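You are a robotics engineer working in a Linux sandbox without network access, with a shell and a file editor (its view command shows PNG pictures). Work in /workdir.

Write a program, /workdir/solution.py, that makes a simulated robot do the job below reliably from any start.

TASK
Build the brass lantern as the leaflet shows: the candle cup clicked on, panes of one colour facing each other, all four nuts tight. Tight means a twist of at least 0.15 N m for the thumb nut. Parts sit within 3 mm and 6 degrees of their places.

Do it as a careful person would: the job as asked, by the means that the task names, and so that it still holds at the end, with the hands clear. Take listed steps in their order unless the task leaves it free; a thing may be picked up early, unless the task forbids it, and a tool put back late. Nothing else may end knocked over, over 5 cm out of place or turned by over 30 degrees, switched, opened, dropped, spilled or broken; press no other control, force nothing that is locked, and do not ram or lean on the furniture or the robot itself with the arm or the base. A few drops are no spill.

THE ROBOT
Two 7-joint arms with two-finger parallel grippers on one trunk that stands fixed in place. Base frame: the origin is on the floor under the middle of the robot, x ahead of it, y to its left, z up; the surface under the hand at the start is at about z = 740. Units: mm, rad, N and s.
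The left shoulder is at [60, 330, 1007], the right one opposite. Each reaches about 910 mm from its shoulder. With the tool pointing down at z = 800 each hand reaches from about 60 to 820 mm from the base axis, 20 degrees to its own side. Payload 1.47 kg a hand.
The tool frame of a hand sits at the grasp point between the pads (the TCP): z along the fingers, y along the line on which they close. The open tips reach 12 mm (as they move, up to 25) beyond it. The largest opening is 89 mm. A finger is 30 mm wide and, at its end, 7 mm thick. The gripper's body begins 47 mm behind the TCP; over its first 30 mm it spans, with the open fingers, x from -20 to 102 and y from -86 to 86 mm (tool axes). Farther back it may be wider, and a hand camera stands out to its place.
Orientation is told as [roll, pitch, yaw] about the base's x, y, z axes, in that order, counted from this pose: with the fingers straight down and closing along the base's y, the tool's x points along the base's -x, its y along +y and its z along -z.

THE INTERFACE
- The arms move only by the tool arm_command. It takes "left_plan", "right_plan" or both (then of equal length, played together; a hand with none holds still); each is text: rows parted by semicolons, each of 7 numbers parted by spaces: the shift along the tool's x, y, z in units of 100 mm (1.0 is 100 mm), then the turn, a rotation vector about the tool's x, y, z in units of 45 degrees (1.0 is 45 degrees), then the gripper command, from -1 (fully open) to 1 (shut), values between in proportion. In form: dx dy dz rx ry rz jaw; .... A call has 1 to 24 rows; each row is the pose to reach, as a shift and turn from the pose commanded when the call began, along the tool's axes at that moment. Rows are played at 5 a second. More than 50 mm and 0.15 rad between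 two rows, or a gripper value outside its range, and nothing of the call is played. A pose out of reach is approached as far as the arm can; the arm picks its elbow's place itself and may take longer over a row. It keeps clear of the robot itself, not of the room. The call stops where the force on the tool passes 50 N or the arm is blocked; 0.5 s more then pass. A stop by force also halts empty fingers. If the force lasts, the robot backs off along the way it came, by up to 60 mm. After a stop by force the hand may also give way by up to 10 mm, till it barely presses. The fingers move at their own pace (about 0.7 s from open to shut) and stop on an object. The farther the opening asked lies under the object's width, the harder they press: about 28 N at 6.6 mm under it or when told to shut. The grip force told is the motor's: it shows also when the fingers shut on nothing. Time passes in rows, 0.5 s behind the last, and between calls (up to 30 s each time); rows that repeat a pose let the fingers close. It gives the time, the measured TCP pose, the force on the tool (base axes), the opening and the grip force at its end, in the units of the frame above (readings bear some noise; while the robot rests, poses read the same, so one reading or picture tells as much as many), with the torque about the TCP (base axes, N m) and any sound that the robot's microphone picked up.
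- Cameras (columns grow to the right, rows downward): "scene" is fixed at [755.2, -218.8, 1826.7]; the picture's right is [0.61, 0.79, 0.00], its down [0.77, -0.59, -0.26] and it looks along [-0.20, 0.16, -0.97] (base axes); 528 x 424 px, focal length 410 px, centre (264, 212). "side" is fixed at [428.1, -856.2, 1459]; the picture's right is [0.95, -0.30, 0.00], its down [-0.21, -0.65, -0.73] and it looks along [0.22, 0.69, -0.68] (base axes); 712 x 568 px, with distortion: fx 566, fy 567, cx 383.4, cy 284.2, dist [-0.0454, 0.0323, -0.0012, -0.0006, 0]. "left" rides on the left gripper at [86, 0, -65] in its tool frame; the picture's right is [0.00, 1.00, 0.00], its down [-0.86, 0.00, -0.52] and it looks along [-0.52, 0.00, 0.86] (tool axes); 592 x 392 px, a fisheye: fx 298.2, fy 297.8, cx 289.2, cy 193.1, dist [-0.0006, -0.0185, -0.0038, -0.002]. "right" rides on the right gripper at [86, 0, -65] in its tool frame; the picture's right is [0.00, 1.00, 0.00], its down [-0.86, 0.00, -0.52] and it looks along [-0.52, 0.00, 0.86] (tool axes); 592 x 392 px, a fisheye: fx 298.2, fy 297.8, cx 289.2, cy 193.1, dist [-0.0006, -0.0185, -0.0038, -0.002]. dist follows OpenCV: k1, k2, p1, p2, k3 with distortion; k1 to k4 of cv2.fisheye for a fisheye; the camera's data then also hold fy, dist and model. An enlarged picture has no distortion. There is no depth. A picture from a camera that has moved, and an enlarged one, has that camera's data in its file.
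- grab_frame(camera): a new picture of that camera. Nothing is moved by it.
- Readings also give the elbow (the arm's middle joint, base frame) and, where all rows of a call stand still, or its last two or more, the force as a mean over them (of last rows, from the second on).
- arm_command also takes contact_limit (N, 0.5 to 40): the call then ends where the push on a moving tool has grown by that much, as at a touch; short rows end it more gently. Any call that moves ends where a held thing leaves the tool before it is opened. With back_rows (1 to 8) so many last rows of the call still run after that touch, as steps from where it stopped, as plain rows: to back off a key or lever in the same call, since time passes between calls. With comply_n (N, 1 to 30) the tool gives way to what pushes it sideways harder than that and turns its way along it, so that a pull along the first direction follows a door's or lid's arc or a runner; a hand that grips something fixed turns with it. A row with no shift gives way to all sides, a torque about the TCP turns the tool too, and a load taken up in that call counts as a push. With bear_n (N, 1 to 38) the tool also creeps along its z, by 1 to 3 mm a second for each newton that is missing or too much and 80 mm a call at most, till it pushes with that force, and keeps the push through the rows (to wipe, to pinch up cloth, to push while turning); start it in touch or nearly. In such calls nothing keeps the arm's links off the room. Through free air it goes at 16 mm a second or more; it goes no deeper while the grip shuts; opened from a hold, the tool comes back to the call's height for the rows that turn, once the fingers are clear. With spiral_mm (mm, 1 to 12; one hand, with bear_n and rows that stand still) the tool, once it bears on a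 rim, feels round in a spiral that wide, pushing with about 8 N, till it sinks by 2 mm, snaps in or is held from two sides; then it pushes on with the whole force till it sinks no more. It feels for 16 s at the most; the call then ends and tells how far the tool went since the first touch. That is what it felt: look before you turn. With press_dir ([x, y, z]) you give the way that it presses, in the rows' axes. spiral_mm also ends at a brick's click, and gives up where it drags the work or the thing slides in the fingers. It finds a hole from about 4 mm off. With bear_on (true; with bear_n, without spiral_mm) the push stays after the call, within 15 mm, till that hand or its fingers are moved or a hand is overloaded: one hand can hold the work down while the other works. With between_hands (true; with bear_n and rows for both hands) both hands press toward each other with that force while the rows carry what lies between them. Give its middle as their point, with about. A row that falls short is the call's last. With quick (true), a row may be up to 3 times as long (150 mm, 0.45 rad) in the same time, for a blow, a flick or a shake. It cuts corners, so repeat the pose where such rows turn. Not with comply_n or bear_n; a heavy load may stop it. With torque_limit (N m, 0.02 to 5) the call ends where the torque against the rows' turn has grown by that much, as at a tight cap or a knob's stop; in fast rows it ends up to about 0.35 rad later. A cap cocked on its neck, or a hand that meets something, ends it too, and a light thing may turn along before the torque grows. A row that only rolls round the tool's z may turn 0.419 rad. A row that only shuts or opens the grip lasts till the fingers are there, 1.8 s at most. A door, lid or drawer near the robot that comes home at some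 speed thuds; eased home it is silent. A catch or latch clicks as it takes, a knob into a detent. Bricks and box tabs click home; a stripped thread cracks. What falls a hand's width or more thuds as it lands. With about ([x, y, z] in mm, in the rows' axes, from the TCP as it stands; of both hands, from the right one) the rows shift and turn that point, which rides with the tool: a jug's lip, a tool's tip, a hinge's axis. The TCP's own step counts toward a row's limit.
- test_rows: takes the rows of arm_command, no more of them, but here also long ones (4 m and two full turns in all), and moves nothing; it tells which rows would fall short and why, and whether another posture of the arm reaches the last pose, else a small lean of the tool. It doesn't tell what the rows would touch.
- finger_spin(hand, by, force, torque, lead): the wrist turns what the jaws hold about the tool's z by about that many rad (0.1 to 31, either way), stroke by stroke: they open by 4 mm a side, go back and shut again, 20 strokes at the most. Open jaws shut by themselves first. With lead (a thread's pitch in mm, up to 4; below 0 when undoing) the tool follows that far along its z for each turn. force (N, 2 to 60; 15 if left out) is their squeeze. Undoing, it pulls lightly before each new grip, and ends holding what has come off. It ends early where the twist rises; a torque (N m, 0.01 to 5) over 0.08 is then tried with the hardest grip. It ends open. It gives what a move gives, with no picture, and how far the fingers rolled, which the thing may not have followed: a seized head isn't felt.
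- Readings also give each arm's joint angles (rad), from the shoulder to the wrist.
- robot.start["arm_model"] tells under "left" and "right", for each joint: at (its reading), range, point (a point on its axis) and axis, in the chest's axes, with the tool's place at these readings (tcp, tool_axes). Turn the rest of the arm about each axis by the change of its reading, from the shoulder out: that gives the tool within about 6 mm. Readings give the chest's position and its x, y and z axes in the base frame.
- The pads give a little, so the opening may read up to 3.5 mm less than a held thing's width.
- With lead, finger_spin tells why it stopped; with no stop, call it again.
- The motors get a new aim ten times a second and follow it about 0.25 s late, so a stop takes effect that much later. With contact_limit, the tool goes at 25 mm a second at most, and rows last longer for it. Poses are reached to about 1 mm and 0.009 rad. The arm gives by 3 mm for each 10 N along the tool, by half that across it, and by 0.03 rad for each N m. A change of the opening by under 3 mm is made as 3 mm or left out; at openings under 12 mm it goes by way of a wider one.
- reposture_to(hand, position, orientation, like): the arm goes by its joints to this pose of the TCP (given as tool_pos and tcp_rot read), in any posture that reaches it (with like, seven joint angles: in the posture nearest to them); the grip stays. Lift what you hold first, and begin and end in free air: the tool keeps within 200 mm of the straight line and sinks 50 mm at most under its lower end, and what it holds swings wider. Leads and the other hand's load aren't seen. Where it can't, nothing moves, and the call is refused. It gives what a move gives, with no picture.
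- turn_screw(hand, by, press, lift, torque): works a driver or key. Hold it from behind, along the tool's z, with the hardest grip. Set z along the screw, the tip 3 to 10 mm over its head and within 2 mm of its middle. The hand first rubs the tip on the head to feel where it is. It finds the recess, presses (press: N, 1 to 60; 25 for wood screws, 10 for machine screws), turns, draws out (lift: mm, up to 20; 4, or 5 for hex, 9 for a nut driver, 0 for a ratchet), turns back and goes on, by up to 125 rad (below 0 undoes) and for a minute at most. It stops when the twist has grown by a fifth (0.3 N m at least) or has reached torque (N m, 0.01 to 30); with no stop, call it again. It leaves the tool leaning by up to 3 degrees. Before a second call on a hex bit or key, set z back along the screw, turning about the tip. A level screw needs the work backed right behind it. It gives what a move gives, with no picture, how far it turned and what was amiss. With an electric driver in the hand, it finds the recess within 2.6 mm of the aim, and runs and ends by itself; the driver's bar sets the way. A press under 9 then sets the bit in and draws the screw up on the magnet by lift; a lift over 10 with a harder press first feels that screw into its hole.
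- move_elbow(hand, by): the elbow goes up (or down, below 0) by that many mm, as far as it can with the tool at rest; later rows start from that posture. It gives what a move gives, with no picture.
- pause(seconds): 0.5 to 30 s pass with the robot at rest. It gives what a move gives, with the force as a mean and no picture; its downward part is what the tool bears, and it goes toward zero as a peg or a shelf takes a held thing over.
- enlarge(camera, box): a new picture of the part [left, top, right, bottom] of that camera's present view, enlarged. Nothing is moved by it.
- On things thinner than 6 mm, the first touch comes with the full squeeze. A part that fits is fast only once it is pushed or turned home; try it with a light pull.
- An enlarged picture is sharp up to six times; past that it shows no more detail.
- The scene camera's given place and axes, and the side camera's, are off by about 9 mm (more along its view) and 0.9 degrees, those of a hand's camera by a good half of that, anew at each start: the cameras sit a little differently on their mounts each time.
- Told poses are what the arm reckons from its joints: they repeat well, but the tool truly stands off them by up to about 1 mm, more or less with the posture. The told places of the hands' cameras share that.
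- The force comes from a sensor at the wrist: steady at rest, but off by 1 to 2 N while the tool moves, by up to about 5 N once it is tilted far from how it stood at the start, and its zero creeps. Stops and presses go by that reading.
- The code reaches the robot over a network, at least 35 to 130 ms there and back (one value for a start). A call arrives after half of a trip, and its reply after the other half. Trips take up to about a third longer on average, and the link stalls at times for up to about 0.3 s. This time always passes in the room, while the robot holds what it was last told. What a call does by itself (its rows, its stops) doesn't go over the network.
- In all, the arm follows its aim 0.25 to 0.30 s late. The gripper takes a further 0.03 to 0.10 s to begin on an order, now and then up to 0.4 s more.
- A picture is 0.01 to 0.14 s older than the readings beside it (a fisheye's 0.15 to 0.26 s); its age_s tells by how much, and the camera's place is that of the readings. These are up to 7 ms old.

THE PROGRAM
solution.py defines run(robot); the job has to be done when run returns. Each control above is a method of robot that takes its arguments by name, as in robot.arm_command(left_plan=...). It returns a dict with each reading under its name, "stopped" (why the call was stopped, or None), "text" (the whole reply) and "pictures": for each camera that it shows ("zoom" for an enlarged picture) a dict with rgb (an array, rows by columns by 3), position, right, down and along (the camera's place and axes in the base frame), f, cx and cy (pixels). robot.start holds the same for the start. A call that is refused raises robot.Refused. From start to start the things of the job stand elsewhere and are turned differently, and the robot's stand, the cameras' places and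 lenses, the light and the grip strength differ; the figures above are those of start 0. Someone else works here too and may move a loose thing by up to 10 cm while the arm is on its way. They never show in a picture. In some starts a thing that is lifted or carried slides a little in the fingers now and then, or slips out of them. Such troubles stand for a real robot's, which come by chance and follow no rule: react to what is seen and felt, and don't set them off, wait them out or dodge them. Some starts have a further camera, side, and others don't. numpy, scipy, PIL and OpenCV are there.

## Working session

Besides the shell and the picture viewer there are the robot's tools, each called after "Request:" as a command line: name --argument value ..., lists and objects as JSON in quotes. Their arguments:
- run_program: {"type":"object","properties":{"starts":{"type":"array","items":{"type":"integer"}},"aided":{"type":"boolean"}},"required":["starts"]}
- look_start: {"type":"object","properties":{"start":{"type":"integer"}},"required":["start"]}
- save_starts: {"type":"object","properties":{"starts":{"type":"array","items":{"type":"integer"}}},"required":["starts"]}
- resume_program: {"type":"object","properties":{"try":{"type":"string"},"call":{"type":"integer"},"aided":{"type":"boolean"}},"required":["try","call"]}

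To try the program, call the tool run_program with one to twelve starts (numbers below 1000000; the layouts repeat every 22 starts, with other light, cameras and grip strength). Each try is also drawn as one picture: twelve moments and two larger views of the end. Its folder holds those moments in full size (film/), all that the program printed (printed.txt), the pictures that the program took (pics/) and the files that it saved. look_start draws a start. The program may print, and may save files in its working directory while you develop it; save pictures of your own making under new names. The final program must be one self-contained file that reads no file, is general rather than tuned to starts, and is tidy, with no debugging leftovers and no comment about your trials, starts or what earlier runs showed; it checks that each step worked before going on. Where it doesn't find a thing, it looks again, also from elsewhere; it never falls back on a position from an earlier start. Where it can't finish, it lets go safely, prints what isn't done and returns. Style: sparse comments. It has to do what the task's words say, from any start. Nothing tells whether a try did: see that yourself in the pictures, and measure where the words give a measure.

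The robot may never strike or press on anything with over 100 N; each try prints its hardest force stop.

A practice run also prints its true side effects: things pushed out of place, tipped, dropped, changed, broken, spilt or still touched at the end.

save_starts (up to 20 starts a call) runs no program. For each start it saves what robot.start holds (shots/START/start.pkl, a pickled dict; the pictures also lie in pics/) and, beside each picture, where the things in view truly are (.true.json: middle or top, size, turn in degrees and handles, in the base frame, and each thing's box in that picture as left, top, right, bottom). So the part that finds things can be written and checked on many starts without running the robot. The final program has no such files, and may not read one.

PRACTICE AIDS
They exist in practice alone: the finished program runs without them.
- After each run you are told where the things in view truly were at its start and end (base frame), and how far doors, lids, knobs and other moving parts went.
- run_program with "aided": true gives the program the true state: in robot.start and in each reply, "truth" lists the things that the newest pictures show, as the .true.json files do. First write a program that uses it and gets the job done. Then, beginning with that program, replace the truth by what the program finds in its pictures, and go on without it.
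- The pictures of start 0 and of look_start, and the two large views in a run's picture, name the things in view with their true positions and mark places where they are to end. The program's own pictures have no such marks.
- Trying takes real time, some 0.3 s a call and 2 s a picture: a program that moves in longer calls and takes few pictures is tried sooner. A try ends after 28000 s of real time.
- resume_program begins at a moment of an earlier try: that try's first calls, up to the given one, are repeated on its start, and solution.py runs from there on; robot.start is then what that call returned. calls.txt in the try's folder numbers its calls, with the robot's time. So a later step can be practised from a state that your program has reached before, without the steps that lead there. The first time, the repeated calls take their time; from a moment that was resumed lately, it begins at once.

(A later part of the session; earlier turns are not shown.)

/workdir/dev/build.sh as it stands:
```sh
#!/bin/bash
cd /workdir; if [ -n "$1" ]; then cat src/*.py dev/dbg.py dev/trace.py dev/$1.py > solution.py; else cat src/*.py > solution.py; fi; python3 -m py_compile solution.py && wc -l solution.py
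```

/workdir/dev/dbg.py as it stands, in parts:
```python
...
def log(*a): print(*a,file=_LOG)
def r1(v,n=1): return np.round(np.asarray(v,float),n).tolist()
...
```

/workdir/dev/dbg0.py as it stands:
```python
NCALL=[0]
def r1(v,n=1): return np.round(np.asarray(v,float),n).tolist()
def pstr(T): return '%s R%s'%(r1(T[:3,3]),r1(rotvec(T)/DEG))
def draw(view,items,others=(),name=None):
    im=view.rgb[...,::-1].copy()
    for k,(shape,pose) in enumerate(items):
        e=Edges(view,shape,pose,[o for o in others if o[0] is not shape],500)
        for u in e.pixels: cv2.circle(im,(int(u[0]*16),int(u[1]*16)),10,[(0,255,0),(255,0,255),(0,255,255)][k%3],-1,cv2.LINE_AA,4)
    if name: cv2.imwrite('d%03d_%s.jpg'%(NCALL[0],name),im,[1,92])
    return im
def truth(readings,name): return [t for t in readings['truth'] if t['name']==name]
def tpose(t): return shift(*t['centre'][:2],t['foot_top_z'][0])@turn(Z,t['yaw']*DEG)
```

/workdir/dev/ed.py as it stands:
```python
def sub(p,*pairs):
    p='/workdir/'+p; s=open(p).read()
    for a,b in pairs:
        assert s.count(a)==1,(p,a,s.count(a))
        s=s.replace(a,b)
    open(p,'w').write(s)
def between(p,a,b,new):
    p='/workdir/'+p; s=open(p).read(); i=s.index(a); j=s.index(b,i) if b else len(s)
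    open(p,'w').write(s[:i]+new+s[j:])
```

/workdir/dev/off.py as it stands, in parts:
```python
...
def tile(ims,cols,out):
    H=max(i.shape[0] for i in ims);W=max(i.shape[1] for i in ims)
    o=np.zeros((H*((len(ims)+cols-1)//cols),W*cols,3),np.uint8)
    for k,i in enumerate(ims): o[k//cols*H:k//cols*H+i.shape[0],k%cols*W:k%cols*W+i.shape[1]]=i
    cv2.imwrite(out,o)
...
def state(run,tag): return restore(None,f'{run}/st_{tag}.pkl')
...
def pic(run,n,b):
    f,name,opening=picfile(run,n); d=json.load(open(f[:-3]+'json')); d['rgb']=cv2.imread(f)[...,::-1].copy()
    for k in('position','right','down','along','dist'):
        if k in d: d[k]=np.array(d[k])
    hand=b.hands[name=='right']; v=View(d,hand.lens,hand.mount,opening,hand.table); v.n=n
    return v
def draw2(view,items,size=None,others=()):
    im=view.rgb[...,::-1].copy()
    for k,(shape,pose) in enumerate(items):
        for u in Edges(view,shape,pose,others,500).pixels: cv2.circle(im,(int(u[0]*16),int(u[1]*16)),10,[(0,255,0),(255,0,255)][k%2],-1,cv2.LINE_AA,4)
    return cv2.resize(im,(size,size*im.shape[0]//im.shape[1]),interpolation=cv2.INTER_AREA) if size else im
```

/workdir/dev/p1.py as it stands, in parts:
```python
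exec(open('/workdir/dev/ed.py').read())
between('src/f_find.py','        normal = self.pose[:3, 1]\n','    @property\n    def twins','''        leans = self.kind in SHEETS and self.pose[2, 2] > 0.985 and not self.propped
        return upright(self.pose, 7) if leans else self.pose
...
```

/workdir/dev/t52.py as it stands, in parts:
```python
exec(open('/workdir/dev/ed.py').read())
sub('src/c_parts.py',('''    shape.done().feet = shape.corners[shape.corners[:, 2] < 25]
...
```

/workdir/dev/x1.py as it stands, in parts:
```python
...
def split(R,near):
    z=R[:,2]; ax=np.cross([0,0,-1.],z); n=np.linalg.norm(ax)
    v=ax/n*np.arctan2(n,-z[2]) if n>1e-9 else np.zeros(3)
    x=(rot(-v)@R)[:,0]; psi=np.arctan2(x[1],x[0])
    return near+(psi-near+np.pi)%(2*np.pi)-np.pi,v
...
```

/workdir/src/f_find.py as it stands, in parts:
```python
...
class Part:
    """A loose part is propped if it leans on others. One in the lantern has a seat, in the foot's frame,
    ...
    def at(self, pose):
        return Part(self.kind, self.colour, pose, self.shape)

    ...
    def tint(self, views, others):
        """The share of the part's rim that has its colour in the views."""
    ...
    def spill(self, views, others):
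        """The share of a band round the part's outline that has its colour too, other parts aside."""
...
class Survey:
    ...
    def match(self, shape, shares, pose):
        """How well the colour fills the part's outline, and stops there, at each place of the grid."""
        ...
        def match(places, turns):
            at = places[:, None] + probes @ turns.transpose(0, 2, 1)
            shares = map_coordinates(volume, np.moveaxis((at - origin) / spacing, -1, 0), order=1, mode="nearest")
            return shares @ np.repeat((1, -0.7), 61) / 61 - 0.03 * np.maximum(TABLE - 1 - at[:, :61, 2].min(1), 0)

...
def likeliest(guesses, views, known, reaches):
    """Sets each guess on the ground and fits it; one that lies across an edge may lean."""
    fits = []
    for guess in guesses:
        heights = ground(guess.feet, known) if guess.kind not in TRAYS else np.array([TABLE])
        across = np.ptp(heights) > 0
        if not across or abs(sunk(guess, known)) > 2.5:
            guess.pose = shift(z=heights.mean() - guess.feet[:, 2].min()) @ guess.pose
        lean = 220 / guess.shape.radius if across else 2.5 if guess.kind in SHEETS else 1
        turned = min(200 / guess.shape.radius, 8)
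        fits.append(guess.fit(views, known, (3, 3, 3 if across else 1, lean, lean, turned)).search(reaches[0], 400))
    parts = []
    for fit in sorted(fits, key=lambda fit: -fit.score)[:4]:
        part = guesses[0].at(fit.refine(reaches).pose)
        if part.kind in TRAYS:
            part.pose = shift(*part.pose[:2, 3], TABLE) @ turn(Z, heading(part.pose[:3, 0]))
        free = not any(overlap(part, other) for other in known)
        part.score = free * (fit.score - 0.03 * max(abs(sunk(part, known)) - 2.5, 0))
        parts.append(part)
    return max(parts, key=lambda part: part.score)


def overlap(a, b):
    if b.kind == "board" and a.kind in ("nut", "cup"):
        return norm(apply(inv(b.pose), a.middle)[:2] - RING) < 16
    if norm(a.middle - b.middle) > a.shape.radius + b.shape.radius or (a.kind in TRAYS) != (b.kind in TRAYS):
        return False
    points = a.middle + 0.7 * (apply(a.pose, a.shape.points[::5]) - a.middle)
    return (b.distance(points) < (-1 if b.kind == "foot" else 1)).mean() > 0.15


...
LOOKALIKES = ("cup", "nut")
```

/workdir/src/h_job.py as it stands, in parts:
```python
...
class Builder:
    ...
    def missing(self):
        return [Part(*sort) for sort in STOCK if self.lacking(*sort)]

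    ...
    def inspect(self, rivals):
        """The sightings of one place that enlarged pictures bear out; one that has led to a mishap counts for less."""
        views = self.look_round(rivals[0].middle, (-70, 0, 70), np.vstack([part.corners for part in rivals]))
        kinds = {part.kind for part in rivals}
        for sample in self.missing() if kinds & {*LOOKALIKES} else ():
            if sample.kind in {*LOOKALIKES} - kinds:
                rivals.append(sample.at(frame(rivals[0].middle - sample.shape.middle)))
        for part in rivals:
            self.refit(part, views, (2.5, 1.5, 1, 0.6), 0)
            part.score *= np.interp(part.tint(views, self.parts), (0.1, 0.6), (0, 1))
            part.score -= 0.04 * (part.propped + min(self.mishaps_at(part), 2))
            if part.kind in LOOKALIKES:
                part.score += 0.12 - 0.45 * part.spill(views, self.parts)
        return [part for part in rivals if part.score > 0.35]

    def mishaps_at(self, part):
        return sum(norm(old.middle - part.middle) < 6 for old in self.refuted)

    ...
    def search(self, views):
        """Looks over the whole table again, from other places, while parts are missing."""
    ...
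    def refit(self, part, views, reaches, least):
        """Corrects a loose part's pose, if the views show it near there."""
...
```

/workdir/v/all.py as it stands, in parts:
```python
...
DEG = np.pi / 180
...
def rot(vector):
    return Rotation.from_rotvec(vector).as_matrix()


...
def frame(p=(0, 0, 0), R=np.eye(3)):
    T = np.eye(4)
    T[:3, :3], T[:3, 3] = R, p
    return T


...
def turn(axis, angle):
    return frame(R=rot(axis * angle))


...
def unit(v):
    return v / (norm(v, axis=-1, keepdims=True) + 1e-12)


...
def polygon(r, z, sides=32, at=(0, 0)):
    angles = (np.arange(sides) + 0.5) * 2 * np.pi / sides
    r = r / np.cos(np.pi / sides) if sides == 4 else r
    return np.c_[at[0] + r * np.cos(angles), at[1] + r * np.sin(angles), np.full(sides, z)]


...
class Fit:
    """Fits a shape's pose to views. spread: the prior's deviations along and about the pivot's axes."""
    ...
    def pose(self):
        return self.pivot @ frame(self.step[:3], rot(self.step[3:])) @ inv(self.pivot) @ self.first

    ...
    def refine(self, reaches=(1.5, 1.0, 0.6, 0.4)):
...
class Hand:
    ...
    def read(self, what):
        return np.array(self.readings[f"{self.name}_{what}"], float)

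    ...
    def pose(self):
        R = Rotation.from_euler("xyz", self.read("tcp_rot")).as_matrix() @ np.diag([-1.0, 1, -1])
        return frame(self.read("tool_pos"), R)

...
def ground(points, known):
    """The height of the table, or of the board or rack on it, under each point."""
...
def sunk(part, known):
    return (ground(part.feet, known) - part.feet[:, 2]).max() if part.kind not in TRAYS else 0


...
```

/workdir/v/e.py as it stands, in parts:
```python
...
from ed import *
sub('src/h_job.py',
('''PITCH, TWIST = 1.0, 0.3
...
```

```bash
cd /workdir; python3 - <<'E'
exec(open('dev/ed.py').read())
sub('src/h_job.py',('''        kinds = {part.kind for part in rivals}
        for sample in self.missing() if kinds & {*LOOKALIKES} else ():
            if sample.kind in {*LOOKALIKES} - kinds:
                rivals.append(sample.at(frame(rivals[0].middle - sample.shape.middle)))
        for part in rivals:
            self.refit(part, views, (2.5, 1.5, 1, 0.6), 0)
            part.score *= np.interp(part.tint(views, self.parts), (0.1, 0.6), (0, 1))
            part.score -= 0.04 * (part.propped + min(self.mishaps_at(part), 2))
            if part.kind in LOOKALIKES:
                part.score += 0.12 - 0.45 * part.spill(views, self.parts)
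        return [part for part in rivals if part.score > 0.35]
''','''        kinds, place = {part.kind for part in rivals}, rivals[0].middle
        small = [sample for sample in self.missing() if sample.kind in LOOKALIKES and kinds & {*LOOKALIKES}]
        rivals += [sample.at(frame(place - sample.shape.middle)) for sample in small if sample.kind not in kinds]
        if max([self.rate(part, views) for part in rivals]) < 0.5:
            askew = [any_way_up(sample, place, views, self.parts) for sample in small]
            rivals += [part for part in askew if self.rate(part, views) > 0.45]
        return [part for part in rivals if part.score > 0.35]

    def rate(self, part, views):
        """Scores a sighting by its edges and its colour; one that has led to a mishap counts for less."""
        self.refit(part, views, (2.5, 1.5, 1, 0.6), 0)
        part.score *= np.interp(part.tint(views, self.parts), (0.1, 0.6), (0, 1))
        part.score -= 0.04 * (part.propped + min(self.mishaps_at(part), 2))
        if part.kind in LOOKALIKES:
            part.score += 0.12 - 0.45 * part.spill(views, self.parts)
        return part.score
'''),('''"""The sightings of one place that enlarged pictures bear out; one that has led to a mishap counts for less."""''','''"""The sightings of one place that enlarged pictures bear out."""'''))
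sub('src/f_find.py',('''def overlap(a, b):
''','''def any_way_up(sample, place, views, known):
    """The best fit of a small round part near a place, whichever way it points."""
    axes = np.vstack([polygon(np.sin(tilt), np.cos(tilt), int(16 * np.sin(tilt))) for tilt in np.arange(15, 180, 21) * DEG])
    guesses = [sample.at(frame(place, rot(between(Z, axis))) @ frame(-sample.shape.middle)) for axis in unit(axes)]
    fits = [guess.fit(views, known, (3, 3, 3, 5, 5, 5), guess.pose @ frame(sample.shape.middle)).search(2.5, 500)
            for guess in guesses]
    fits = [sample.at(fit.pose).fit(views, known, (2, 2, 2, 4, 4, 4), fit.pose @ frame(sample.shape.middle)).search(1.2).refine()
            for fit in sorted(fits, key=lambda fit: -fit.score)[:6]]
    part = sample.at(max(fits, key=lambda fit: fit.score).pose)
    part.propped = True
    return part


def overlap(a, b):
'''))
E
cat > dev/t65.py <<'E'
exec(open('/workdir/dev/off.py').read())
import re,ast
from multiprocessing import Pool
jobs=[]
for run in sorted(os.listdir('/workdir/runs')):
    if not re.match('02[5-9]_',run): continue
    try: L=open(f'/workdir/runs/{run}/log.txt').read().split('\n')
    except Exception: continue
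    tag=None; n=0
    V=[int(l.split()[0]) for l in open(f'/workdir/runs/{run}/views.txt')]
    for l in L:
        m=re.match(r'=== saved (reg\d+)',l)
        if m: tag=m[1]
        m=re.match(r'\s+#(\d+) ',l)
        if m: n=int(m[1])
        m=re.match(r'\s+inspect (\[.*?\]) (\[.*?\)\])',l)
        if m and tag:
            rv=ast.literal_eval(m[2])
            if rv[0][0] in LOOKALIKES:
                k=next(i for i,v in enumerate(V) if v>n)
                jobs.append((run,tag,V[k-2:k+1],ast.literal_eval(m[1]),max(rv,key=lambda r:r[3])))
low=[j for j in jobs if j[4][3]<0.5]; print(len(jobs),len(low))
def f(j):
    run,tag,ns,place,best=j
    b=state(run,tag); vs=[pic(run,n,b) for n in ns]
    b.parts=[p for p in b.parts if norm(p.middle-place)>20]
    t=time.time(); p=any_way_up(Part(best[0],'brass'),np.array(place),vs,b.parts); s=b.rate(p,vs)
    return j,s,np.arccos(p.pose[2,2])/DEG,time.time()-t,(p.kind,p.pose)
with Pool(4) as P: R=P.map(f,low+jobs[::25])
pickle.dump(R,open('/workdir/v/anyway.pkl','wb'))
for j,s,t,dt,_ in R:
    if s>0.3 or j[4][3]>0.5: print(j[0],j[2],j[3],j[4],'-> %.2f t%.0f %.1fs'%(s,t,dt))
E
nproc; OMP_NUM_THREADS=1 python3 dev/t65.py
```

```text
2
352 83
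025_start77 [40, 42, 44] [548.0, -200.0, 765.0] ('cup', '', 0.76, 0.47, 't0') -> 0.33 t173 3.2s
025_start77 [61, 63, 65] [563.0, -273.0, 764.0] ('nut', '', 0.67, 0.49, 't90') -> 0.47 t90 3.3s
025_start83 [60, 62, 66] [547.0, -391.0, 764.0] ('nut', '', 0.68, 0.46, 't90') -> 0.42 t90 2.5s
025_start83 [678, 680, 682] [622.0, -469.0, 753.0] ('nut', '', 0.83, 0.29, 't144') -> 0.57 t180 2.8s
025_start83 [757, 759, 761] [623.0, -470.0, 754.0] ('nut', '', 0.96, 0.29, 't144') -> 0.57 t180 2.5s
025_start83 [820, 822, 824] [626.0, -467.0, 755.0] ('nut', '', 0.98, 0.29, 't0') -> 0.55 t180 2.4s
025_start83 [957, 959, 961] [623.0, -470.0, 754.0] ('nut', '', 0.93, 0.29, 't144') -> 0.57 t180 2.5s
025_start83 [1022, 1024, 1026] [625.0, -467.0, 753.0] ('nut', '', 0.95, 0.27, 't143') -> 0.55 t180 2.3s
025_start84 [111, 113, 115] [601.0, -13.0, 779.0] ('cup', 'p', 0.51, 0.48, 't0') -> 0.48 t0 3.3s
025_start85 [63, 65, 67] [588.0, -293.0, 764.0] ('nut', '', 0.72, 0.46, 't90') -> 0.45 t89 2.8s
026_start94 [53, 55, 57] [553.0, -293.0, 764.0] ('nut', '', 0.71, 0.46, 't90') -> 0.43 t90 3.1s
026_start94 [60, 62, 64] [624.0, -225.0, 764.0] ('nut', '', 0.67, 0.49, 't89') -> 0.47 t89 2.9s
026_start94 [117, 119, 121] [576.0, 58.0, 776.0] ('cup', 'p', 0.51, 0.44, 't0') -> 0.45 t0 4.3s
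026_start94 [240, 242, 244] [790.0, -210.0, 753.0] ('nut', '', 0.58, 0.3, 't93') -> 0.61 t89 3.3s
027_start98 [40, 42, 44] [533.0, -317.0, 763.0] ('nut', '', 0.82, 0.49, 't90') -> 0.47 t90 1.7s
027_start98 [61, 63, 65] [781.0, -278.0, 753.0] ('nut', '', 0.7, 0.23, 't79') -> 0.51 t70 2.9s
027_start98 [98, 100, 102] [787.0, -274.0, 753.0] ('nut', '', 0.83, 0.22, 't92') -> 0.56 t70 2.6s
027_start98 [165, 167, 169] [787.0, -281.0, 755.0] ('nut', '', 0.83, 0.21, 't85') -> 0.61 t70 3.9s
027_start98 [253, 255, 257] [566.0, -9.0, 777.0] ('cup', 'p', 0.49, 0.32, 't0') -> 0.43 t0 4.0s
027_start98 [338, 340, 342] [566.0, -9.0, 778.0] ('cup', 'p', 0.5, 0.42, 't0') -> 0.43 t0 3.8s
028_start105 [61, 63, 67] [546.0, -391.0, 764.0] ('nut', '', 0.7, 0.45, 't89') -> 0.40 t89 2.5s
028_start107 [63, 65, 67] [588.0, -293.0, 764.0] ('nut', '', 0.67, 0.49, 't90') -> 0.47 t90 2.8s
029_start123 [108, 110, 112] [618.0, -71.0, 759.0] ('cup', '', 0.65, 0.29, 't91') -> 0.70 t107 4.2s
029_start123 [180, 182, 184] [619.0, -72.0, 760.0] ('cup', '', 0.64, 0.28, 't91') -> 0.69 t107 3.9s
029_start123 [282, 284, 286] [617.0, -71.0, 759.0] ('cup', '', 0.65, 0.29, 't90') -> 0.64 t108 3.9s
029_start123 [368, 370, 372] [618.0, -72.0, 760.0] ('cup', '', 0.58, 0.29, 't91') -> 0.68 t107 4.1s
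029_start123 [434, 436, 438] [617.0, -65.0, 753.0] ('cup', '', 0.64, 0.28, 't90') -> 0.74 t108 3.7s
029_start123 [511, 513, 515] [617.0, -65.0, 753.0] ('cup', '', 0.56, 0.3, 't92') -> 0.69 t108 3.5s
029_start123 [591, 593, 595] [617.0, -71.0, 759.0] ('cup', '', 0.64, 0.26, 't90') -> 0.69 t107 3.7s
029_start123 [668, 670, 672] [619.0, -72.0, 760.0] ('cup', '', 0.58, 0.29, 't91') -> 0.66 t107 3.7s
025_start74 [32, 34, 36] [531.0, -394.0, 764.0] ('nut', '', 0.8, 0.57, 't90') -> 0.54 t90 2.5s
025_start77 [54, 56, 58] [540.0, -535.0, 755.0] ('nut', '', 0.67, 0.68, 't90') -> 0.65 t90 2.6s
025_start81 [62, 64, 66] [599.0, -265.0, 762.0] ('nut', '', 0.71, 0.65, 't90') -> 0.61 t90 2.6s
026_start88 [61, 63, 65] [635.0, -333.0, 763.0] ('nut', '', 0.59, 0.63, 't90') -> 0.43 t90 1.3s
026_start92 [62, 64, 66] [606.0, -388.0, 764.0] ('nut', '', 0.63, 0.59, 't90') -> 0.56 t90 1.3s
027_start100 [40, 42, 44] [527.0, -326.0, 764.0] ('nut', '', 0.74, 0.63, 't90') -> 0.60 t90 1.3s
027_start96 [40, 42, 46] [532.0, -318.0, 764.0] ('nut', '', 0.75, 0.57, 't90') -> 0.51 t90 1.2s
028_start105 [47, 49, 51] [666.0, -274.0, 764.0] ('nut', '', 0.72, 0.51, 't90') -> 0.49 t89 1.2s
028_start111 [121, 123, 125] [541.0, -110.0, 756.0] ('cup', '', 0.83, 0.67, 't0') -> 0.33 t178 1.9s
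029_start121 [558, 560, 562] [557.0, -553.0, 759.0] ('nut', '', 1.12, 0.77, 't0') -> 0.73 t1 1.4s
029_start123 [261, 263, 265] [670.0, -493.0, 756.0] ('nut', '', 1.02, 0.71, 't142') -> 0.67 t142 1.6s
029_start125 [62, 64, 66] [601.0, -265.0, 763.0] ('nut', '', 0.62, 0.63, 't90') -> 0.59 t90 1.3s
```

```bash
cd /workdir; python3 - <<'E'
exec(open('dev/ed.py').read())
sub('src/f_find.py',('''    axes = np.vstack([polygon(np.sin(tilt), np.cos(tilt), int(16 * np.sin(tilt))) for tilt in np.arange(15, 180, 21) * DEG])
    guesses = [sample.at(frame(place, rot(between(Z, axis))) @ frame(-sample.shape.middle)) for axis in unit(axes)]
    fits = [guess.fit(views, known, (3, 3, 3, 5, 5, 5), guess.pose @ frame(sample.shape.middle)).search(2.5, 500)
            for guess in guesses]
    fits = [sample.at(fit.pose).fit(views, known, (2, 2, 2, 4, 4, 4), fit.pose @ frame(sample.shape.middle)).search(1.2).refine()
            for fit in sorted(fits, key=lambda fit: -fit.score)[:6]]
''','''    def free_fit(pose, spread):
        return sample.at(pose).fit(views, known, np.repeat(spread, 3), pose @ frame(sample.shape.middle))

    poses = [frame(place) @ turn(Z, yaw) @ turn(X, tilt) @ frame(-sample.shape.middle) for tilt in np.arange(0, 181, 20) * DEG
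             for yaw in np.linspace(0, 2 * np.pi, int(1 + 15 * np.sin(tilt)), endpoint=False)]
    fits = sorted((free_fit(pose, (3, 5)).search(2.5, 500) for pose in poses), key=lambda fit: -fit.score)
    fits = [free_fit(fit.pose, (2, 4)).search(1.2).refine() for fit in fits[:6]]
'''))
E
OMP_NUM_THREADS=1 python3 dev/t65.py | awk '{print $1,$(NF-5),$(NF-4),$(NF-2),$(NF-1)}' | column -c 200; grep -h "sight nut" runs/029_start118/log.txt | head -3; grep -n "def pstr" -A4 dev/dbg0.py
```

```text
  sight nut [546.1, -400.7, 762.8] R[58.8, -84.7, -83.8] scores [0.52, 0.52, 0.53, 0.32] 
  sight nut [544.1, -397.9, 762.2] R[57.5, -85.0, -85.1] scores [0.56, 0.56, 0.56, 0.32] 
  sight nut [538.9, -333.1, 762.0] R[16.0, -119.3, -118.9] scores [0.59, 0.59, 0.6, 0.3] 
3:def pstr(T): return '%s R%s'%(r1(T[:3,3]),r1(rotvec(T)/DEG))
4-def draw(view,items,others=(),name=None):
5-    im=view.rgb[...,::-1].copy()
6-    for k,(shape,pose) in enumerate(items):
7-        e=Edges(view,shape,pose,[o for o in others if o[0] is not shape],500)bash: column: command not found
awk: cmd. line:1: (FILENAME=- FNR=1) fatal: attempt to access field -3
```

```bash
cd /workdir; OMP_NUM_THREADS=1 python3 dev/t65.py | cut -d' ' -f1,8- | cut -c1-80; cat > dev/t66.py <<'E'
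exec(open('/workdir/dev/off.py').read())
import re,ast
from multiprocessing import Pool
jobs=[]
for run in sorted(os.listdir('/workdir/runs')):
    if not re.match('02[5-9]_',run): continue
    L=open(f'/workdir/runs/{run}/log.txt').read().split('\n')
    tag=None; n=0
    V=[int(l.split()[0]) for l in open(f'/workdir/runs/{run}/views.txt')]
    for l in L:
        m=re.match(r'=== saved (\w+)',l)
        if m: tag=m[1]
        m=re.match(r'\s+#(\d+) ',l)
        if m: n=int(m[1])
        m=re.match(r'\s+sight (nut|cup) (\[.*?\]) R(\[.*?\]) scores (\[.*?\])',l)
        if m and tag:
            jobs.append((run,tag,next(v for v in V if v>n),m[1],ast.literal_eval(m[2]),ast.literal_eval(m[3]),max(ast.literal_eval(m[4]))))
def f(j):
    run,tag,n,kind,p,r,s=j
    b=state(run,tag); v=pic(run,n,b); T=frame(p,rot(np.array(r)*DEG)); part=Part(kind,'brass',T)
    b.parts=[q for q in b.parts if norm(q.middle-part.middle)>15 or q.kind!=kind]+[part]
    b.refit(part,[v],(2,1.3,.8,.5),.4)
    return j,np.arccos(T[2,2])/DEG,np.arccos(part.pose[2,2])/DEG,part.score,norm((part.pose-T)[:3,3])
with Pool(2) as P: R=P.map(f,jobs)
print(len(R))
for j,a,c,s,d in R:
    if abs(a-c)>4 or d>2: print(j[:4],j[-1],'%.0f -> %.0f  %.2f d%.1f'%(a,c,s,d))
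E
OMP_NUM_THREADS=1 python3 dev/t66.py
```

```text
352
025_start77 ('cup', '', 0.76, 0.47, 't0') -> 0.35 t175 1.6s
025_start77 ('nut', '', 0.67, 0.49, 't90') -> 0.47 t90 2.6s
025_start83 ('nut', '', 0.68, 0.46, 't90') -> 0.42 t90 1.5s
025_start83 ('nut', '', 0.83, 0.29, 't144') -> 0.58 t180 2.8s
025_start83 ('nut', '', 0.96, 0.29, 't144') -> 0.58 t180 3.2s
025_start83 ('nut', '', 0.98, 0.29, 't0') -> 0.56 t180 3.5s
025_start83 ('nut', '', 0.93, 0.29, 't144') -> 0.57 t180 3.8s
025_start83 ('nut', '', 0.95, 0.27, 't143') -> 0.55 t180 3.4s
025_start84 ('cup', 'p', 0.51, 0.48, 't0') -> 0.48 t0 4.2s
025_start85 ('nut', '', 0.72, 0.46, 't90') -> 0.44 t89 1.7s
026_start94 ('nut', '', 0.71, 0.46, 't90') -> 0.43 t90 2.0s
026_start94 ('nut', '', 0.67, 0.49, 't89') -> 0.46 t89 2.9s
026_start94 ('cup', 'p', 0.51, 0.44, 't0') -> 0.45 t0 3.1s
026_start94 ('nut', '', 0.58, 0.3, 't93') -> 0.60 t89 4.1s
027_start98 ('nut', '', 0.82, 0.49, 't90') -> 0.47 t89 2.8s
027_start98 ('nut', '', 0.7, 0.23, 't79') -> 0.52 t70 3.4s
027_start98 ('nut', '', 0.83, 0.22, 't92') -> 0.56 t70 3.4s
027_start98 ('nut', '', 0.83, 0.21, 't85') -> 0.60 t70 2.4s
027_start98 ('cup', 'p', 0.49, 0.32, 't0') -> 0.43 t0 3.9s
027_start98 ('cup', 'p', 0.5, 0.42, 't0') -> 0.42 t1 3.9s
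028_start105 ('nut', '', 0.7, 0.45, 't89') -> 0.42 t89 2.4s
028_start107 ('nut', '', 0.67, 0.49, 't90') -> 0.45 t90 2.9s
029_start123 ('cup', '', 0.65, 0.29, 't91') -> 0.70 t107 3.7s
029_start123 ('cup', '', 0.64, 0.28, 't91') -> 0.70 t107 4.0s
029_start123 ('cup', '', 0.65, 0.29, 't90') -> 0.62 t108 3.8s
029_start123 ('cup', '', 0.58, 0.29, 't91') -> 0.66 t108 3.6s
029_start123 ('cup', '', 0.64, 0.28, 't90') -> 0.71 t108 3.5s
029_start123 ('cup', '', 0.56, 0.3, 't92') -> 0.68 t108 3.8s
029_start123 ('cup', '', 0.64, 0.26, 't90') -> 0.68 t107 3.6s
029_start123 ('cup', '', 0.58, 0.29, 't91') -> 0.66 t107 4.4s
025_start74 ('nut', '', 0.8, 0.57, 't90') -> 0.54 t90 2.9s
025_start77 ('nut', '', 0.67, 0.68, 't90') -> 0.65 t90 3.0s
025_start81 ('nut', '', 0.71, 0.65, 't90') -> 0.61 t90 2.8s
026_start88 ('nut', '', 0.59, 0.63, 't90') -> 0.45 t90 1.3s
026_start92 ('nut', '', 0.63, 0.59, 't90') -> 0.56 t90 1.3s
027_start100 ('nut', '', 0.74, 0.63, 't90') -> 0.60 t90 1.3s
027_start96 ('nut', '', 0.75, 0.57, 't90') -> 0.53 t90 1.3s
028_start105 ('nut', '', 0.72, 0.51, 't90') -> 0.48 t89 2.0s
028_start111 ('cup', '', 0.83, 0.67, 't0') -> 0.35 t178 1.9s
029_start121 ('nut', '', 1.12, 0.77, 't0') -> 0.73 t1 1.5s
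029_start123 ('nut', '', 1.02, 0.71, 't142') -> 0.66 t142 1.8s
029_start125 ('nut', '', 0.62, 0.63, 't90') -> 0.60 t90 1.4s
392
('025_start78', 'fit0', 92, 'cup') 0.3 24 -> 74  0.40 d14.0
('026_start89', 'sec0', 70, 'nut') 0.68 91 -> 73  0.60 d7.7
('026_start91', 'reg535', 544, 'nut') 0.41 179 -> 180  0.69 d9.2
('028_start104', 'fit17', 541, 'nut') 0.71 0 -> 67  0.45 d26.9
('028_start104', 'fit17', 543, 'nut') 0.7 0 -> 67  0.45 d26.9
('028_start105', 'sec0', 69, 'nut') 0.67 90 -> 75  0.44 d3.9
('029_start121', 'reg468', 503, 'nut') 0.75 0 -> 67  0.46 d26.3
('029_start124', 'sec0', 67, 'nut') 0.52 81 -> 89  0.63 d2.9
```

```bash
cd /workdir; SRC=src_v029 OMP_NUM_THREADS=1 python3 dev/t66.py
```

```text
392
('025_start78', 'fit0', 92, 'cup') 0.3 24 -> 74  0.41 d13.4
('025_start80', 'sec0', 65, 'nut') 0.63 89 -> 81  0.53 d3.7
('026_start91', 'reg535', 544, 'nut') 0.41 179 -> 180  0.69 d9.1
('029_start124', 'sec0', 67, 'nut') 0.52 81 -> 89  0.64 d3.5
```

```bash
cd /workdir; python3 - <<'E'
exec(open('dev/ed.py').read())
sub('src/f_find.py',('''    parts = []
    for fit in sorted(fits, key=lambda fit: -fit.score)[:4]:
''','''    parts, ranked = [], sorted(fits, key=lambda fit: -fit.score)
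    best_by_tilt = {round(fit.first[2, 2], 1): fit for fit in ranked[::-1]}
    for fit in dict.fromkeys([fits[0], *ranked[:4], *best_by_tilt.values()]):
'''))
E
OMP_NUM_THREADS=1 python3 dev/t66.py
```

```text
392
('025_start78', 'fit0', 92, 'cup') 0.3 24 -> 74  0.40 d14.0
('026_start89', 'sec0', 70, 'nut') 0.68 91 -> 73  0.60 d7.7
('026_start91', 'reg535', 544, 'nut') 0.41 179 -> 180  0.69 d9.2
('028_start104', 'fit17', 541, 'nut') 0.71 0 -> 67  0.45 d26.9
('028_start104', 'fit17', 543, 'nut') 0.7 0 -> 67  0.45 d26.9
('028_start105', 'sec0', 69, 'nut') 0.67 90 -> 75  0.44 d3.9
('029_start121', 'reg468', 503, 'nut') 0.75 0 -> 67  0.46 d26.3
('029_start124', 'sec0', 67, 'nut') 0.52 81 -> 89  0.63 d2.9
```

```bash
cd /workdir; cat > dev/t67.py <<'E'
s=open('/workdir/dev/t66.py').read(); exec(s[:s.index('def f(j)')])
ims=[]
for j in jobs:
    if j[:3] not in [('026_start89','sec0',70),('028_start105','sec0',69)]: continue
    run,tag,n,kind,p,r,s=j
    b=state(run,tag); v=pic(run,n,b); T=frame(p,rot(np.array(r)*DEG)); part=Part(kind,'brass',T)
    old=min(b.parts,key=lambda q:norm(q.middle-part.middle)); print('old',old.kind,r1(old.middle),np.arccos(old.pose[2,2])/DEG,old.propped,'logged',r1(part.middle),np.ptp(ground(part.feet,b.parts)),sunk(part,b.parts))
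    b.parts=[q for q in b.parts if q is not old]+[part]
    _r=Fit.refine
    def rr(self,*a):
        _r(self,*a); q=part.at(self.pose); print('   ',round(np.arccos(self.first[2,2])/DEG),'->',round(np.arccos(self.pose[2,2])/DEG),round(self.score,2),r1(q.middle),'sunk %.1f'%sunk(q,b.parts)); return self
    Fit.refine=rr
    b.refit(part,[v],(2,1.3,.8,.5),.4); Fit.refine=_r
    ims+=[draw2(v,[(part.shape,T)],450),draw2(v,[(part.shape,part.pose)],450)]
tile(ims,4,'/workdir/v/o.png')
E
python3 dev/t67.py
```

```text
old nut [528.2, -342.8, 762.1] 90.22311747960259 False logged [528.6, -343.1, 762.1] 9.0 -0.7099358132340967
    91 -> 91 0.68 [528.7, -343.0, 762.1] sunk -0.7
    67 -> 72 0.6 [528.5, -344.2, 759.5] sunk 2.6
    90 -> 90 0.67 [528.6, -343.0, 762.1] sunk -0.7
    67 -> 70 0.61 [528.2, -343.8, 759.1] sunk 3.0
    144 -> 120 0.35 [529.7, -344.8, 761.9] sunk 1.6
    0 -> 20 0.31 [529.8, -346.2, 759.4] sunk 7.6
    180 -> 143 0.32 [528.2, -343.5, 756.1] sunk 6.3
old nut [545.9, -390.9, 764.1] 88.95580447653026 False logged [546.0, -391.2, 763.3] 9.0 -1.8511664998256947
    90 -> 91 0.67 [546.0, -391.2, 763.3] sunk -1.8
    90 -> 75 0.44 [545.8, -392.2, 763.7] sunk -1.6
    67 -> 65 0.42 [546.6, -392.0, 762.6] sunk -0.5
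    90 -> 90 0.67 [546.0, -391.2, 763.2] sunk -1.8
    144 -> 125 0.36 [546.1, -390.5, 763.2] sunk 0.1
    0 -> 22 0.32 [545.8, -387.9, 763.5] sunk 3.5
    180 -> 170 0.21 [545.6, -390.0, 760.0] sunk -1.5
```

View /workdir/v/o.png

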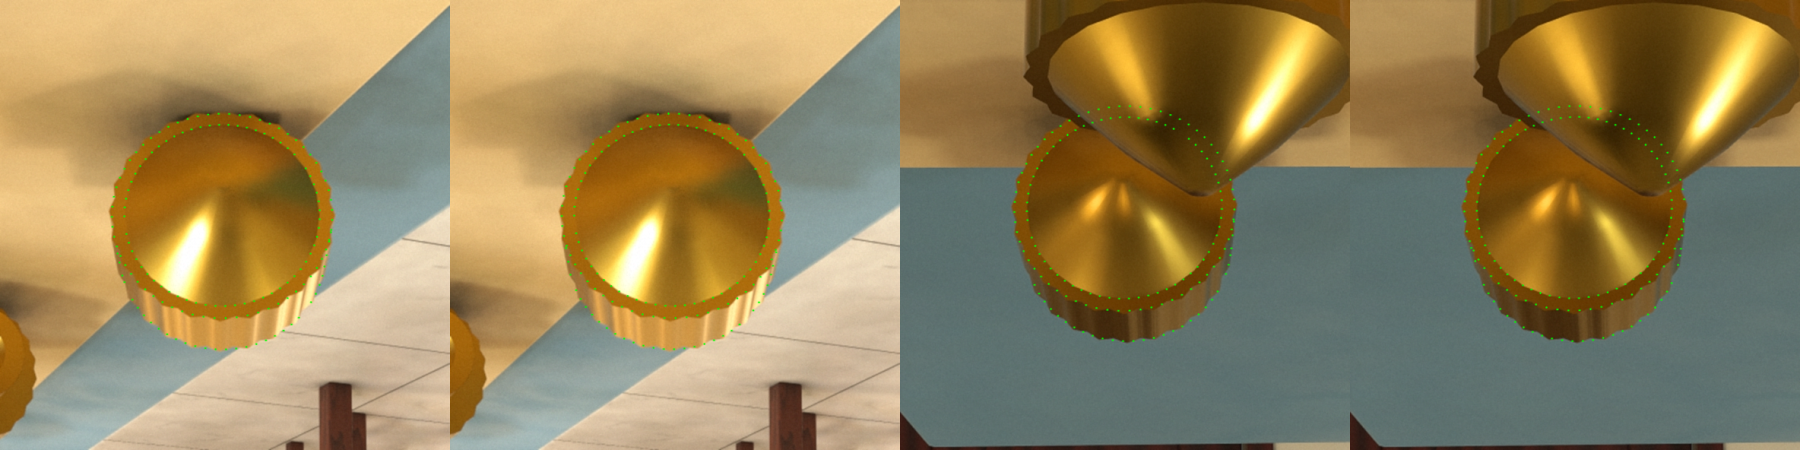

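```bash
cd /workdir; cat >> dev/t67.py <<'E'
    
E
sed -i 's/    ims+=\[draw2/    print("final",np.arccos(part.pose[2,2])\/DEG,part.score,[(o.kind,r1(o.middle)) for o in b.parts if o is not part and overlap(part.at(T),o)])\n    ims+=[draw2/' dev/t67.py; python3 dev/t67.py | grep -v '^   '; grep -n "sight nut" -B3 -A3 runs/026_start89/log.txt | sed -n 1,12p | cut -c1-220; grep "P nut" runs/026_start89/log.txt | head -4
```

```text
old nut [528.2, -342.8, 762.1] 90.22311747960259 False logged [528.6, -343.1, 762.1] 9.0 -0.7099358132340967
final 90.50439211634853 0.676930640158337 []
old nut [545.9, -390.9, 764.1] 88.95580447653026 False logged [546.0, -391.2, 763.3] 9.0 -1.8511664998256947
final 90.74735801959204 0.6716482714723069 []
75-  plan right nut [528.2, -342.8, 762.1] ('cost 1.82', '[0.0, 19.1, 29.5] R[97.5, -97.5, 45.5]', 41, 'pick', [153.63, 1.25, -0.59, 0.56], [-0.23, 0.6, -0.76], 'place', [141.22, 1.18, 2.4, 0.93], [0.2, 0.74, -0.64]) 0.5
76-  #68 195s/178 r arm_c n17  -> [564.2, -432.7, 866.2] F[0.0, -0.1, -0.2] T[0.04, -0.02, -0.03] op40.9/0.0 q[-0.2, 0.4, -0.1, 1.8, 0.4, 1.2, -0.3]  e[0.2, 0.2, 0.0][0.08, 0.22, 0.13]
77-  #69 199s/180 r arm_c n17  -> [545.2, -388.6, 823.6] F[0.1, -0.2, 0.0] T[0.03, -0.04, -0.04] op40.9/0.1 q[-0.2, 0.6, -0.2, 1.7, 0.6, 1.4, 0.5]  e[-0.6, -0.5, 0.4][0.06, -0.17, 0.22]
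78:  sight nut [522.5, -327.8, 762.3] R[89.4, 17.1, 16.7] scores [0.67, 0.68, 0.68, 0.61] 
79-  #71 201s/183 r arm_c n2  -> [543.0, -379.8, 811.0] F[0.2, 0.0, -0.2] T[0.04, -0.02, -0.04] op40.9/0.1 q[-0.2, 0.6, -0.2, 1.7, 0.6, 1.4, 0.5]  e[-0.1, -0.3, -0.4][-0.15, 0.04, -0.03]
80-  #72 204s/185 r arm_c n8 {'contact_limit': 4} -> [533.3, -355.4, 781.0] F[0.2, -0.1, -0.4] T[0.05, -0.01, -0.03] op40.9/0.0 q[-0.1, 0.6, -0.2, 1.8, 0.7, 1.3, 0.5]  e[-0.1, -0.1, -0.1][-0.15, 0.04, -0.03]
81-  feel -> -0.03648548555637226 2.2s
--
612-  plan right nut [544.6, -264.5, 762.6] ('cost 0.27', '[0.0, 16.0, 11.0] R[69.3, 69.3, -69.3]', 41, 'pick', [236.34, 0.61, -1.71, 0.01], [-0.0, 0.0, -1.0], 'place', [177.91, 0.7, -0.53, 0.0], [0.0, 0.0, -1.0]) 0.4s
613-  #381 729s/769 r arm_c n16  -> [554.3, -141.9, 923.6] F[0.2, 0.1, -0.1] T[-0.03, 0.04, 0.01] op40.0/0.1 q[0.5, 0.2, -0.2, 1.9, 0.0, 1.0, 0.8]  e[-0.6, -0.2, -0.5][0.1, -0.09, -0.04]
614-  #382 733s/771 r arm_c n16  -> [543.9, -271.1, 833.3] F[0.6, 0.3, 0.2] T[-0.05, 0.09, 0.0] op40.0/0.1 q[0.4, 0.3, -0.3, 2.1, 0.1, 0.8, 1.6]  e[-0.6, -0.8, -0.3][0.09, -0.04, -0.22]
615:  sight nut [542.2, -281.0, 761.8] R[1.4, 127.1, 126.3] scores [0.54, 0.54, 0.3, 0.29] 
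    P nut brass  [673.9, -495.2, 753.1] 0.74 tilt 90 
    P nut brass  [528.2, -342.8, 762.1] 0.69 tilt 90 
    P nut brass  [544.6, -264.5, 762.6] 0.64 tilt 90 
    P nut brass  [566.7, -511.4, 753.1] 0.69 tilt 90 
```

```bash
cd /workdir; python3 - <<'E'
exec(open('dev/ed.py').read())
sub('src/f_find.py',('''lean, lean, turned)).search(reaches[0], 400))
    parts, ranked = [], sorted(fits, key=lambda fit: -fit.score)
''','''lean, lean, turned)))
    parts, unmoved = [], copy(fits[0])
    ranked = sorted((fit.search(reaches[0], 400) for fit in fits), key=lambda fit: -fit.score)
'''),('dict.fromkeys([fits[0], *ranked','dict.fromkeys([unmoved, *ranked'))
E
OMP_NUM_THREADS=1 python3 dev/t66.py
```

```text
392
('025_start78', 'fit0', 92, 'cup') 0.3 24 -> 74  0.40 d14.0
('026_start91', 'reg535', 544, 'nut') 0.41 179 -> 180  0.69 d9.2
('028_start104', 'fit17', 541, 'nut') 0.71 0 -> 67  0.45 d26.9
('028_start104', 'fit17', 543, 'nut') 0.7 0 -> 67  0.45 d26.9
('029_start121', 'reg468', 503, 'nut') 0.75 0 -> 67  0.46 d26.3
('029_start124', 'sec0', 67, 'nut') 0.52 81 -> 89  0.63 d2.9
```

```bash
cd /workdir; grep -n "sight nut" runs/029_start121/log.txt | cut -c1-200; grep -n "MISHAP\|P nut" runs/029_start121/log.txt | cut -c1-160; grep -n "sight nut" runs/028_start104/log.txt | cut -c1-200
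```

```text
656:  sight nut [573.9, -257.6, 762.9] R[87.0, -27.7, -27.7] scores [0.53, 0.53, 0.53, 0.52] 
678:  sight nut [649.8, -316.7, 749.9] R[0.5, -0.1, -179.8] scores [0.79, 0.79, 0.44, 0.42] 
714:  sight nut [527.1, -542.1, 754.1] R[48.3, 95.1, 94.8] scores [0.63, 0.63, 0.63, 0.62] 
735:  sight nut [559.3, -545.5, 741.2] R[-0.2, -0.2, 0.0] scores [0.78, 0.78, 0.47, 0.43] 
739:  sight nut [559.3, -545.5, 741.1] R[-0.1, -0.3, 0.0] scores [0.78, 0.78, 0.46, 0.41] 
779:  sight nut [600.4, -387.5, 763.1] R[69.9, -69.7, -69.0] scores [0.5, 0.5, 0.42, 0.34] 
801:  sight nut [606.2, -383.4, 762.6] R[85.8, -31.6, -31.6] scores [0.56, 0.56, 0.56, 0.28] 
820:  sight nut [595.6, -396.4, 750.0] R[0.3, -0.2, 0.0] scores [0.76, 0.76, 0.45, 0.4] 
824:  sight nut [595.9, -396.3, 749.9] R[0.2, -0.2, 0.0] scores [0.75, 0.75, 0.44, 0.42] 
860:  sight nut [559.9, -523.3, 754.0] R[85.7, -33.3, -33.1] scores [0.6, 0.6, 0.6, 0.59] 
881:  sight nut [559.6, -546.1, 740.9] R[-0.2, -0.2, 0.0] scores [0.78, 0.78, 0.44, 0.42] 
885:  sight nut [559.4, -546.2, 741.0] R[-0.1, -0.3, -0.0] scores [0.78, 0.78, 0.44, 0.39] 
918:  sight nut [556.7, -553.1, 741.0] R[-0.1, -0.3, 0.0] scores [0.76, 0.76, 0.44, 0.41] 
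959:  sight nut [801.5, -335.7, 754.3] R[38.0, -104.2, -103.9] scores [0.57, 0.56, 0.57, 0.28] 
983:  sight nut [711.2, -311.8, 763.2] R[86.1, -31.1, -31.1] scores [0.51, 0.51, 0.51, 0.34] 
1005:  sight nut [697.8, -322.5, 750.1] R[0.0, -0.3, 0.0] scores [0.69, 0.68, 0.39, 0.35] 
1009:  sight nut [697.8, -322.5, 750.2] R[-0.0, -0.3, 0.0] scores [0.67, 0.67, 0.38, 0.32] 
67:    P nut brass  [584.2, -386.0, 763.6] 0.67 tilt 90 
68:    P nut brass  [562.2, -269.7, 763.9] 0.56 tilt 90 
69:    P nut brass  [540.5, -532.0, 754.9] 0.74 tilt 90 
70:    P nut brass  [791.0, -323.1, 755.2] 0.72 tilt 90 
100:MISHAP 83 try 1 the fingers missed the cup
132:    P nut brass  [583.9, -385.8, 761.6] 0.41 tilt 90 
133:    P nut brass  [562.0, -269.3, 762.6] 0.40 tilt 90 
134:    P nut brass  [540.5, -532.0, 754.9] 0.74 tilt 90 
135:    P nut brass  [792.9, -324.9, 754.7] 0.41 tilt 60 
161:MISHAP 114 try 2 the cup didn't go in
749:MISHAP 458 try 1 the nut slipped out of the fingers
767:    P nut brass  [584.0, -387.6, 762.9] 0.36 tilt 90 
768:    P nut brass  [790.0, -323.8, 754.0] 0.34 tilt 90 
769:    P nut brass  [548.9, -535.5, 755.0] 0.72 tilt 90 
894:MISHAP 545 try 1 the nut slipped out of the fingers
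912:    P nut brass  [790.0, -323.8, 754.0] 0.34 tilt 90 
913:    P nut brass  [556.9, -553.2, 758.6] 0.77 tilt 0 
77:  sight nut [517.6, -287.9, 762.6] R[31.2, 109.4, 109.2] scores [0.66, 0.66, 0.66, 0.41] 
739:  sight nut [557.9, -444.7, 762.6] R[8.5, -123.6, -123.0] scores [0.62, 0.61, 0.62, 0.31] 
760:  sight nut [638.0, -551.7, 740.5] R[-0.1, -0.2, 0.0] scores [0.78, 0.78, 0.44, 0.38] 
764:  sight nut [637.8, -551.4, 740.2] R[-0.1, -0.3, -0.0] scores [0.79, 0.79, 0.47, 0.42] 
809:  sight nut [575.7, -504.4, 753.4] R[49.3, -94.5, -93.8] scores [0.59, 0.59, 0.59, 0.36] 
832:  sight nut [574.5, -542.0, 753.7] R[81.3, -46.3, -46.2] scores [0.59, 0.59, 0.59, 0.3] 
854:  sight nut [560.2, -551.4, 740.6] R[-0.1, -0.2, 0.0] scores [0.78, 0.78, 0.43, 0.43] 
858:  sight nut [560.3, -551.7, 740.8] R[-0.2, -0.2, 0.0] scores [0.78, 0.78, 0.45, 0.39] 
895:  sight nut [602.6, -308.9, 762.4] R[16.6, 118.9, 118.5] scores [0.62, 0.62, 0.62, 0.34] 
916:  sight nut [600.6, -311.2, 749.6] R[-0.0, -0.2, 0.0] scores [0.71, 0.7, 0.39, 0.28] 
920:  sight nut [600.6, -311.2, 749.5] R[0.0, -0.2, 0.0] scores [0.7, 0.7, 0.39, 0.35] 
958:  sight nut [637.6, -383.5, 749.4] R[0.1, -0.2, 0.0] scores [0.77, 0.77, 0.43, 0.32] 
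962:  sight nut [637.6, -383.6, 749.5] R[0.0, -0.2, 0.0] scores [0.78, 0.78, 0.43, 0.42] 
```

```bash
cd /workdir; dev/build.sh e5
```

```text
2503 solution.py
```

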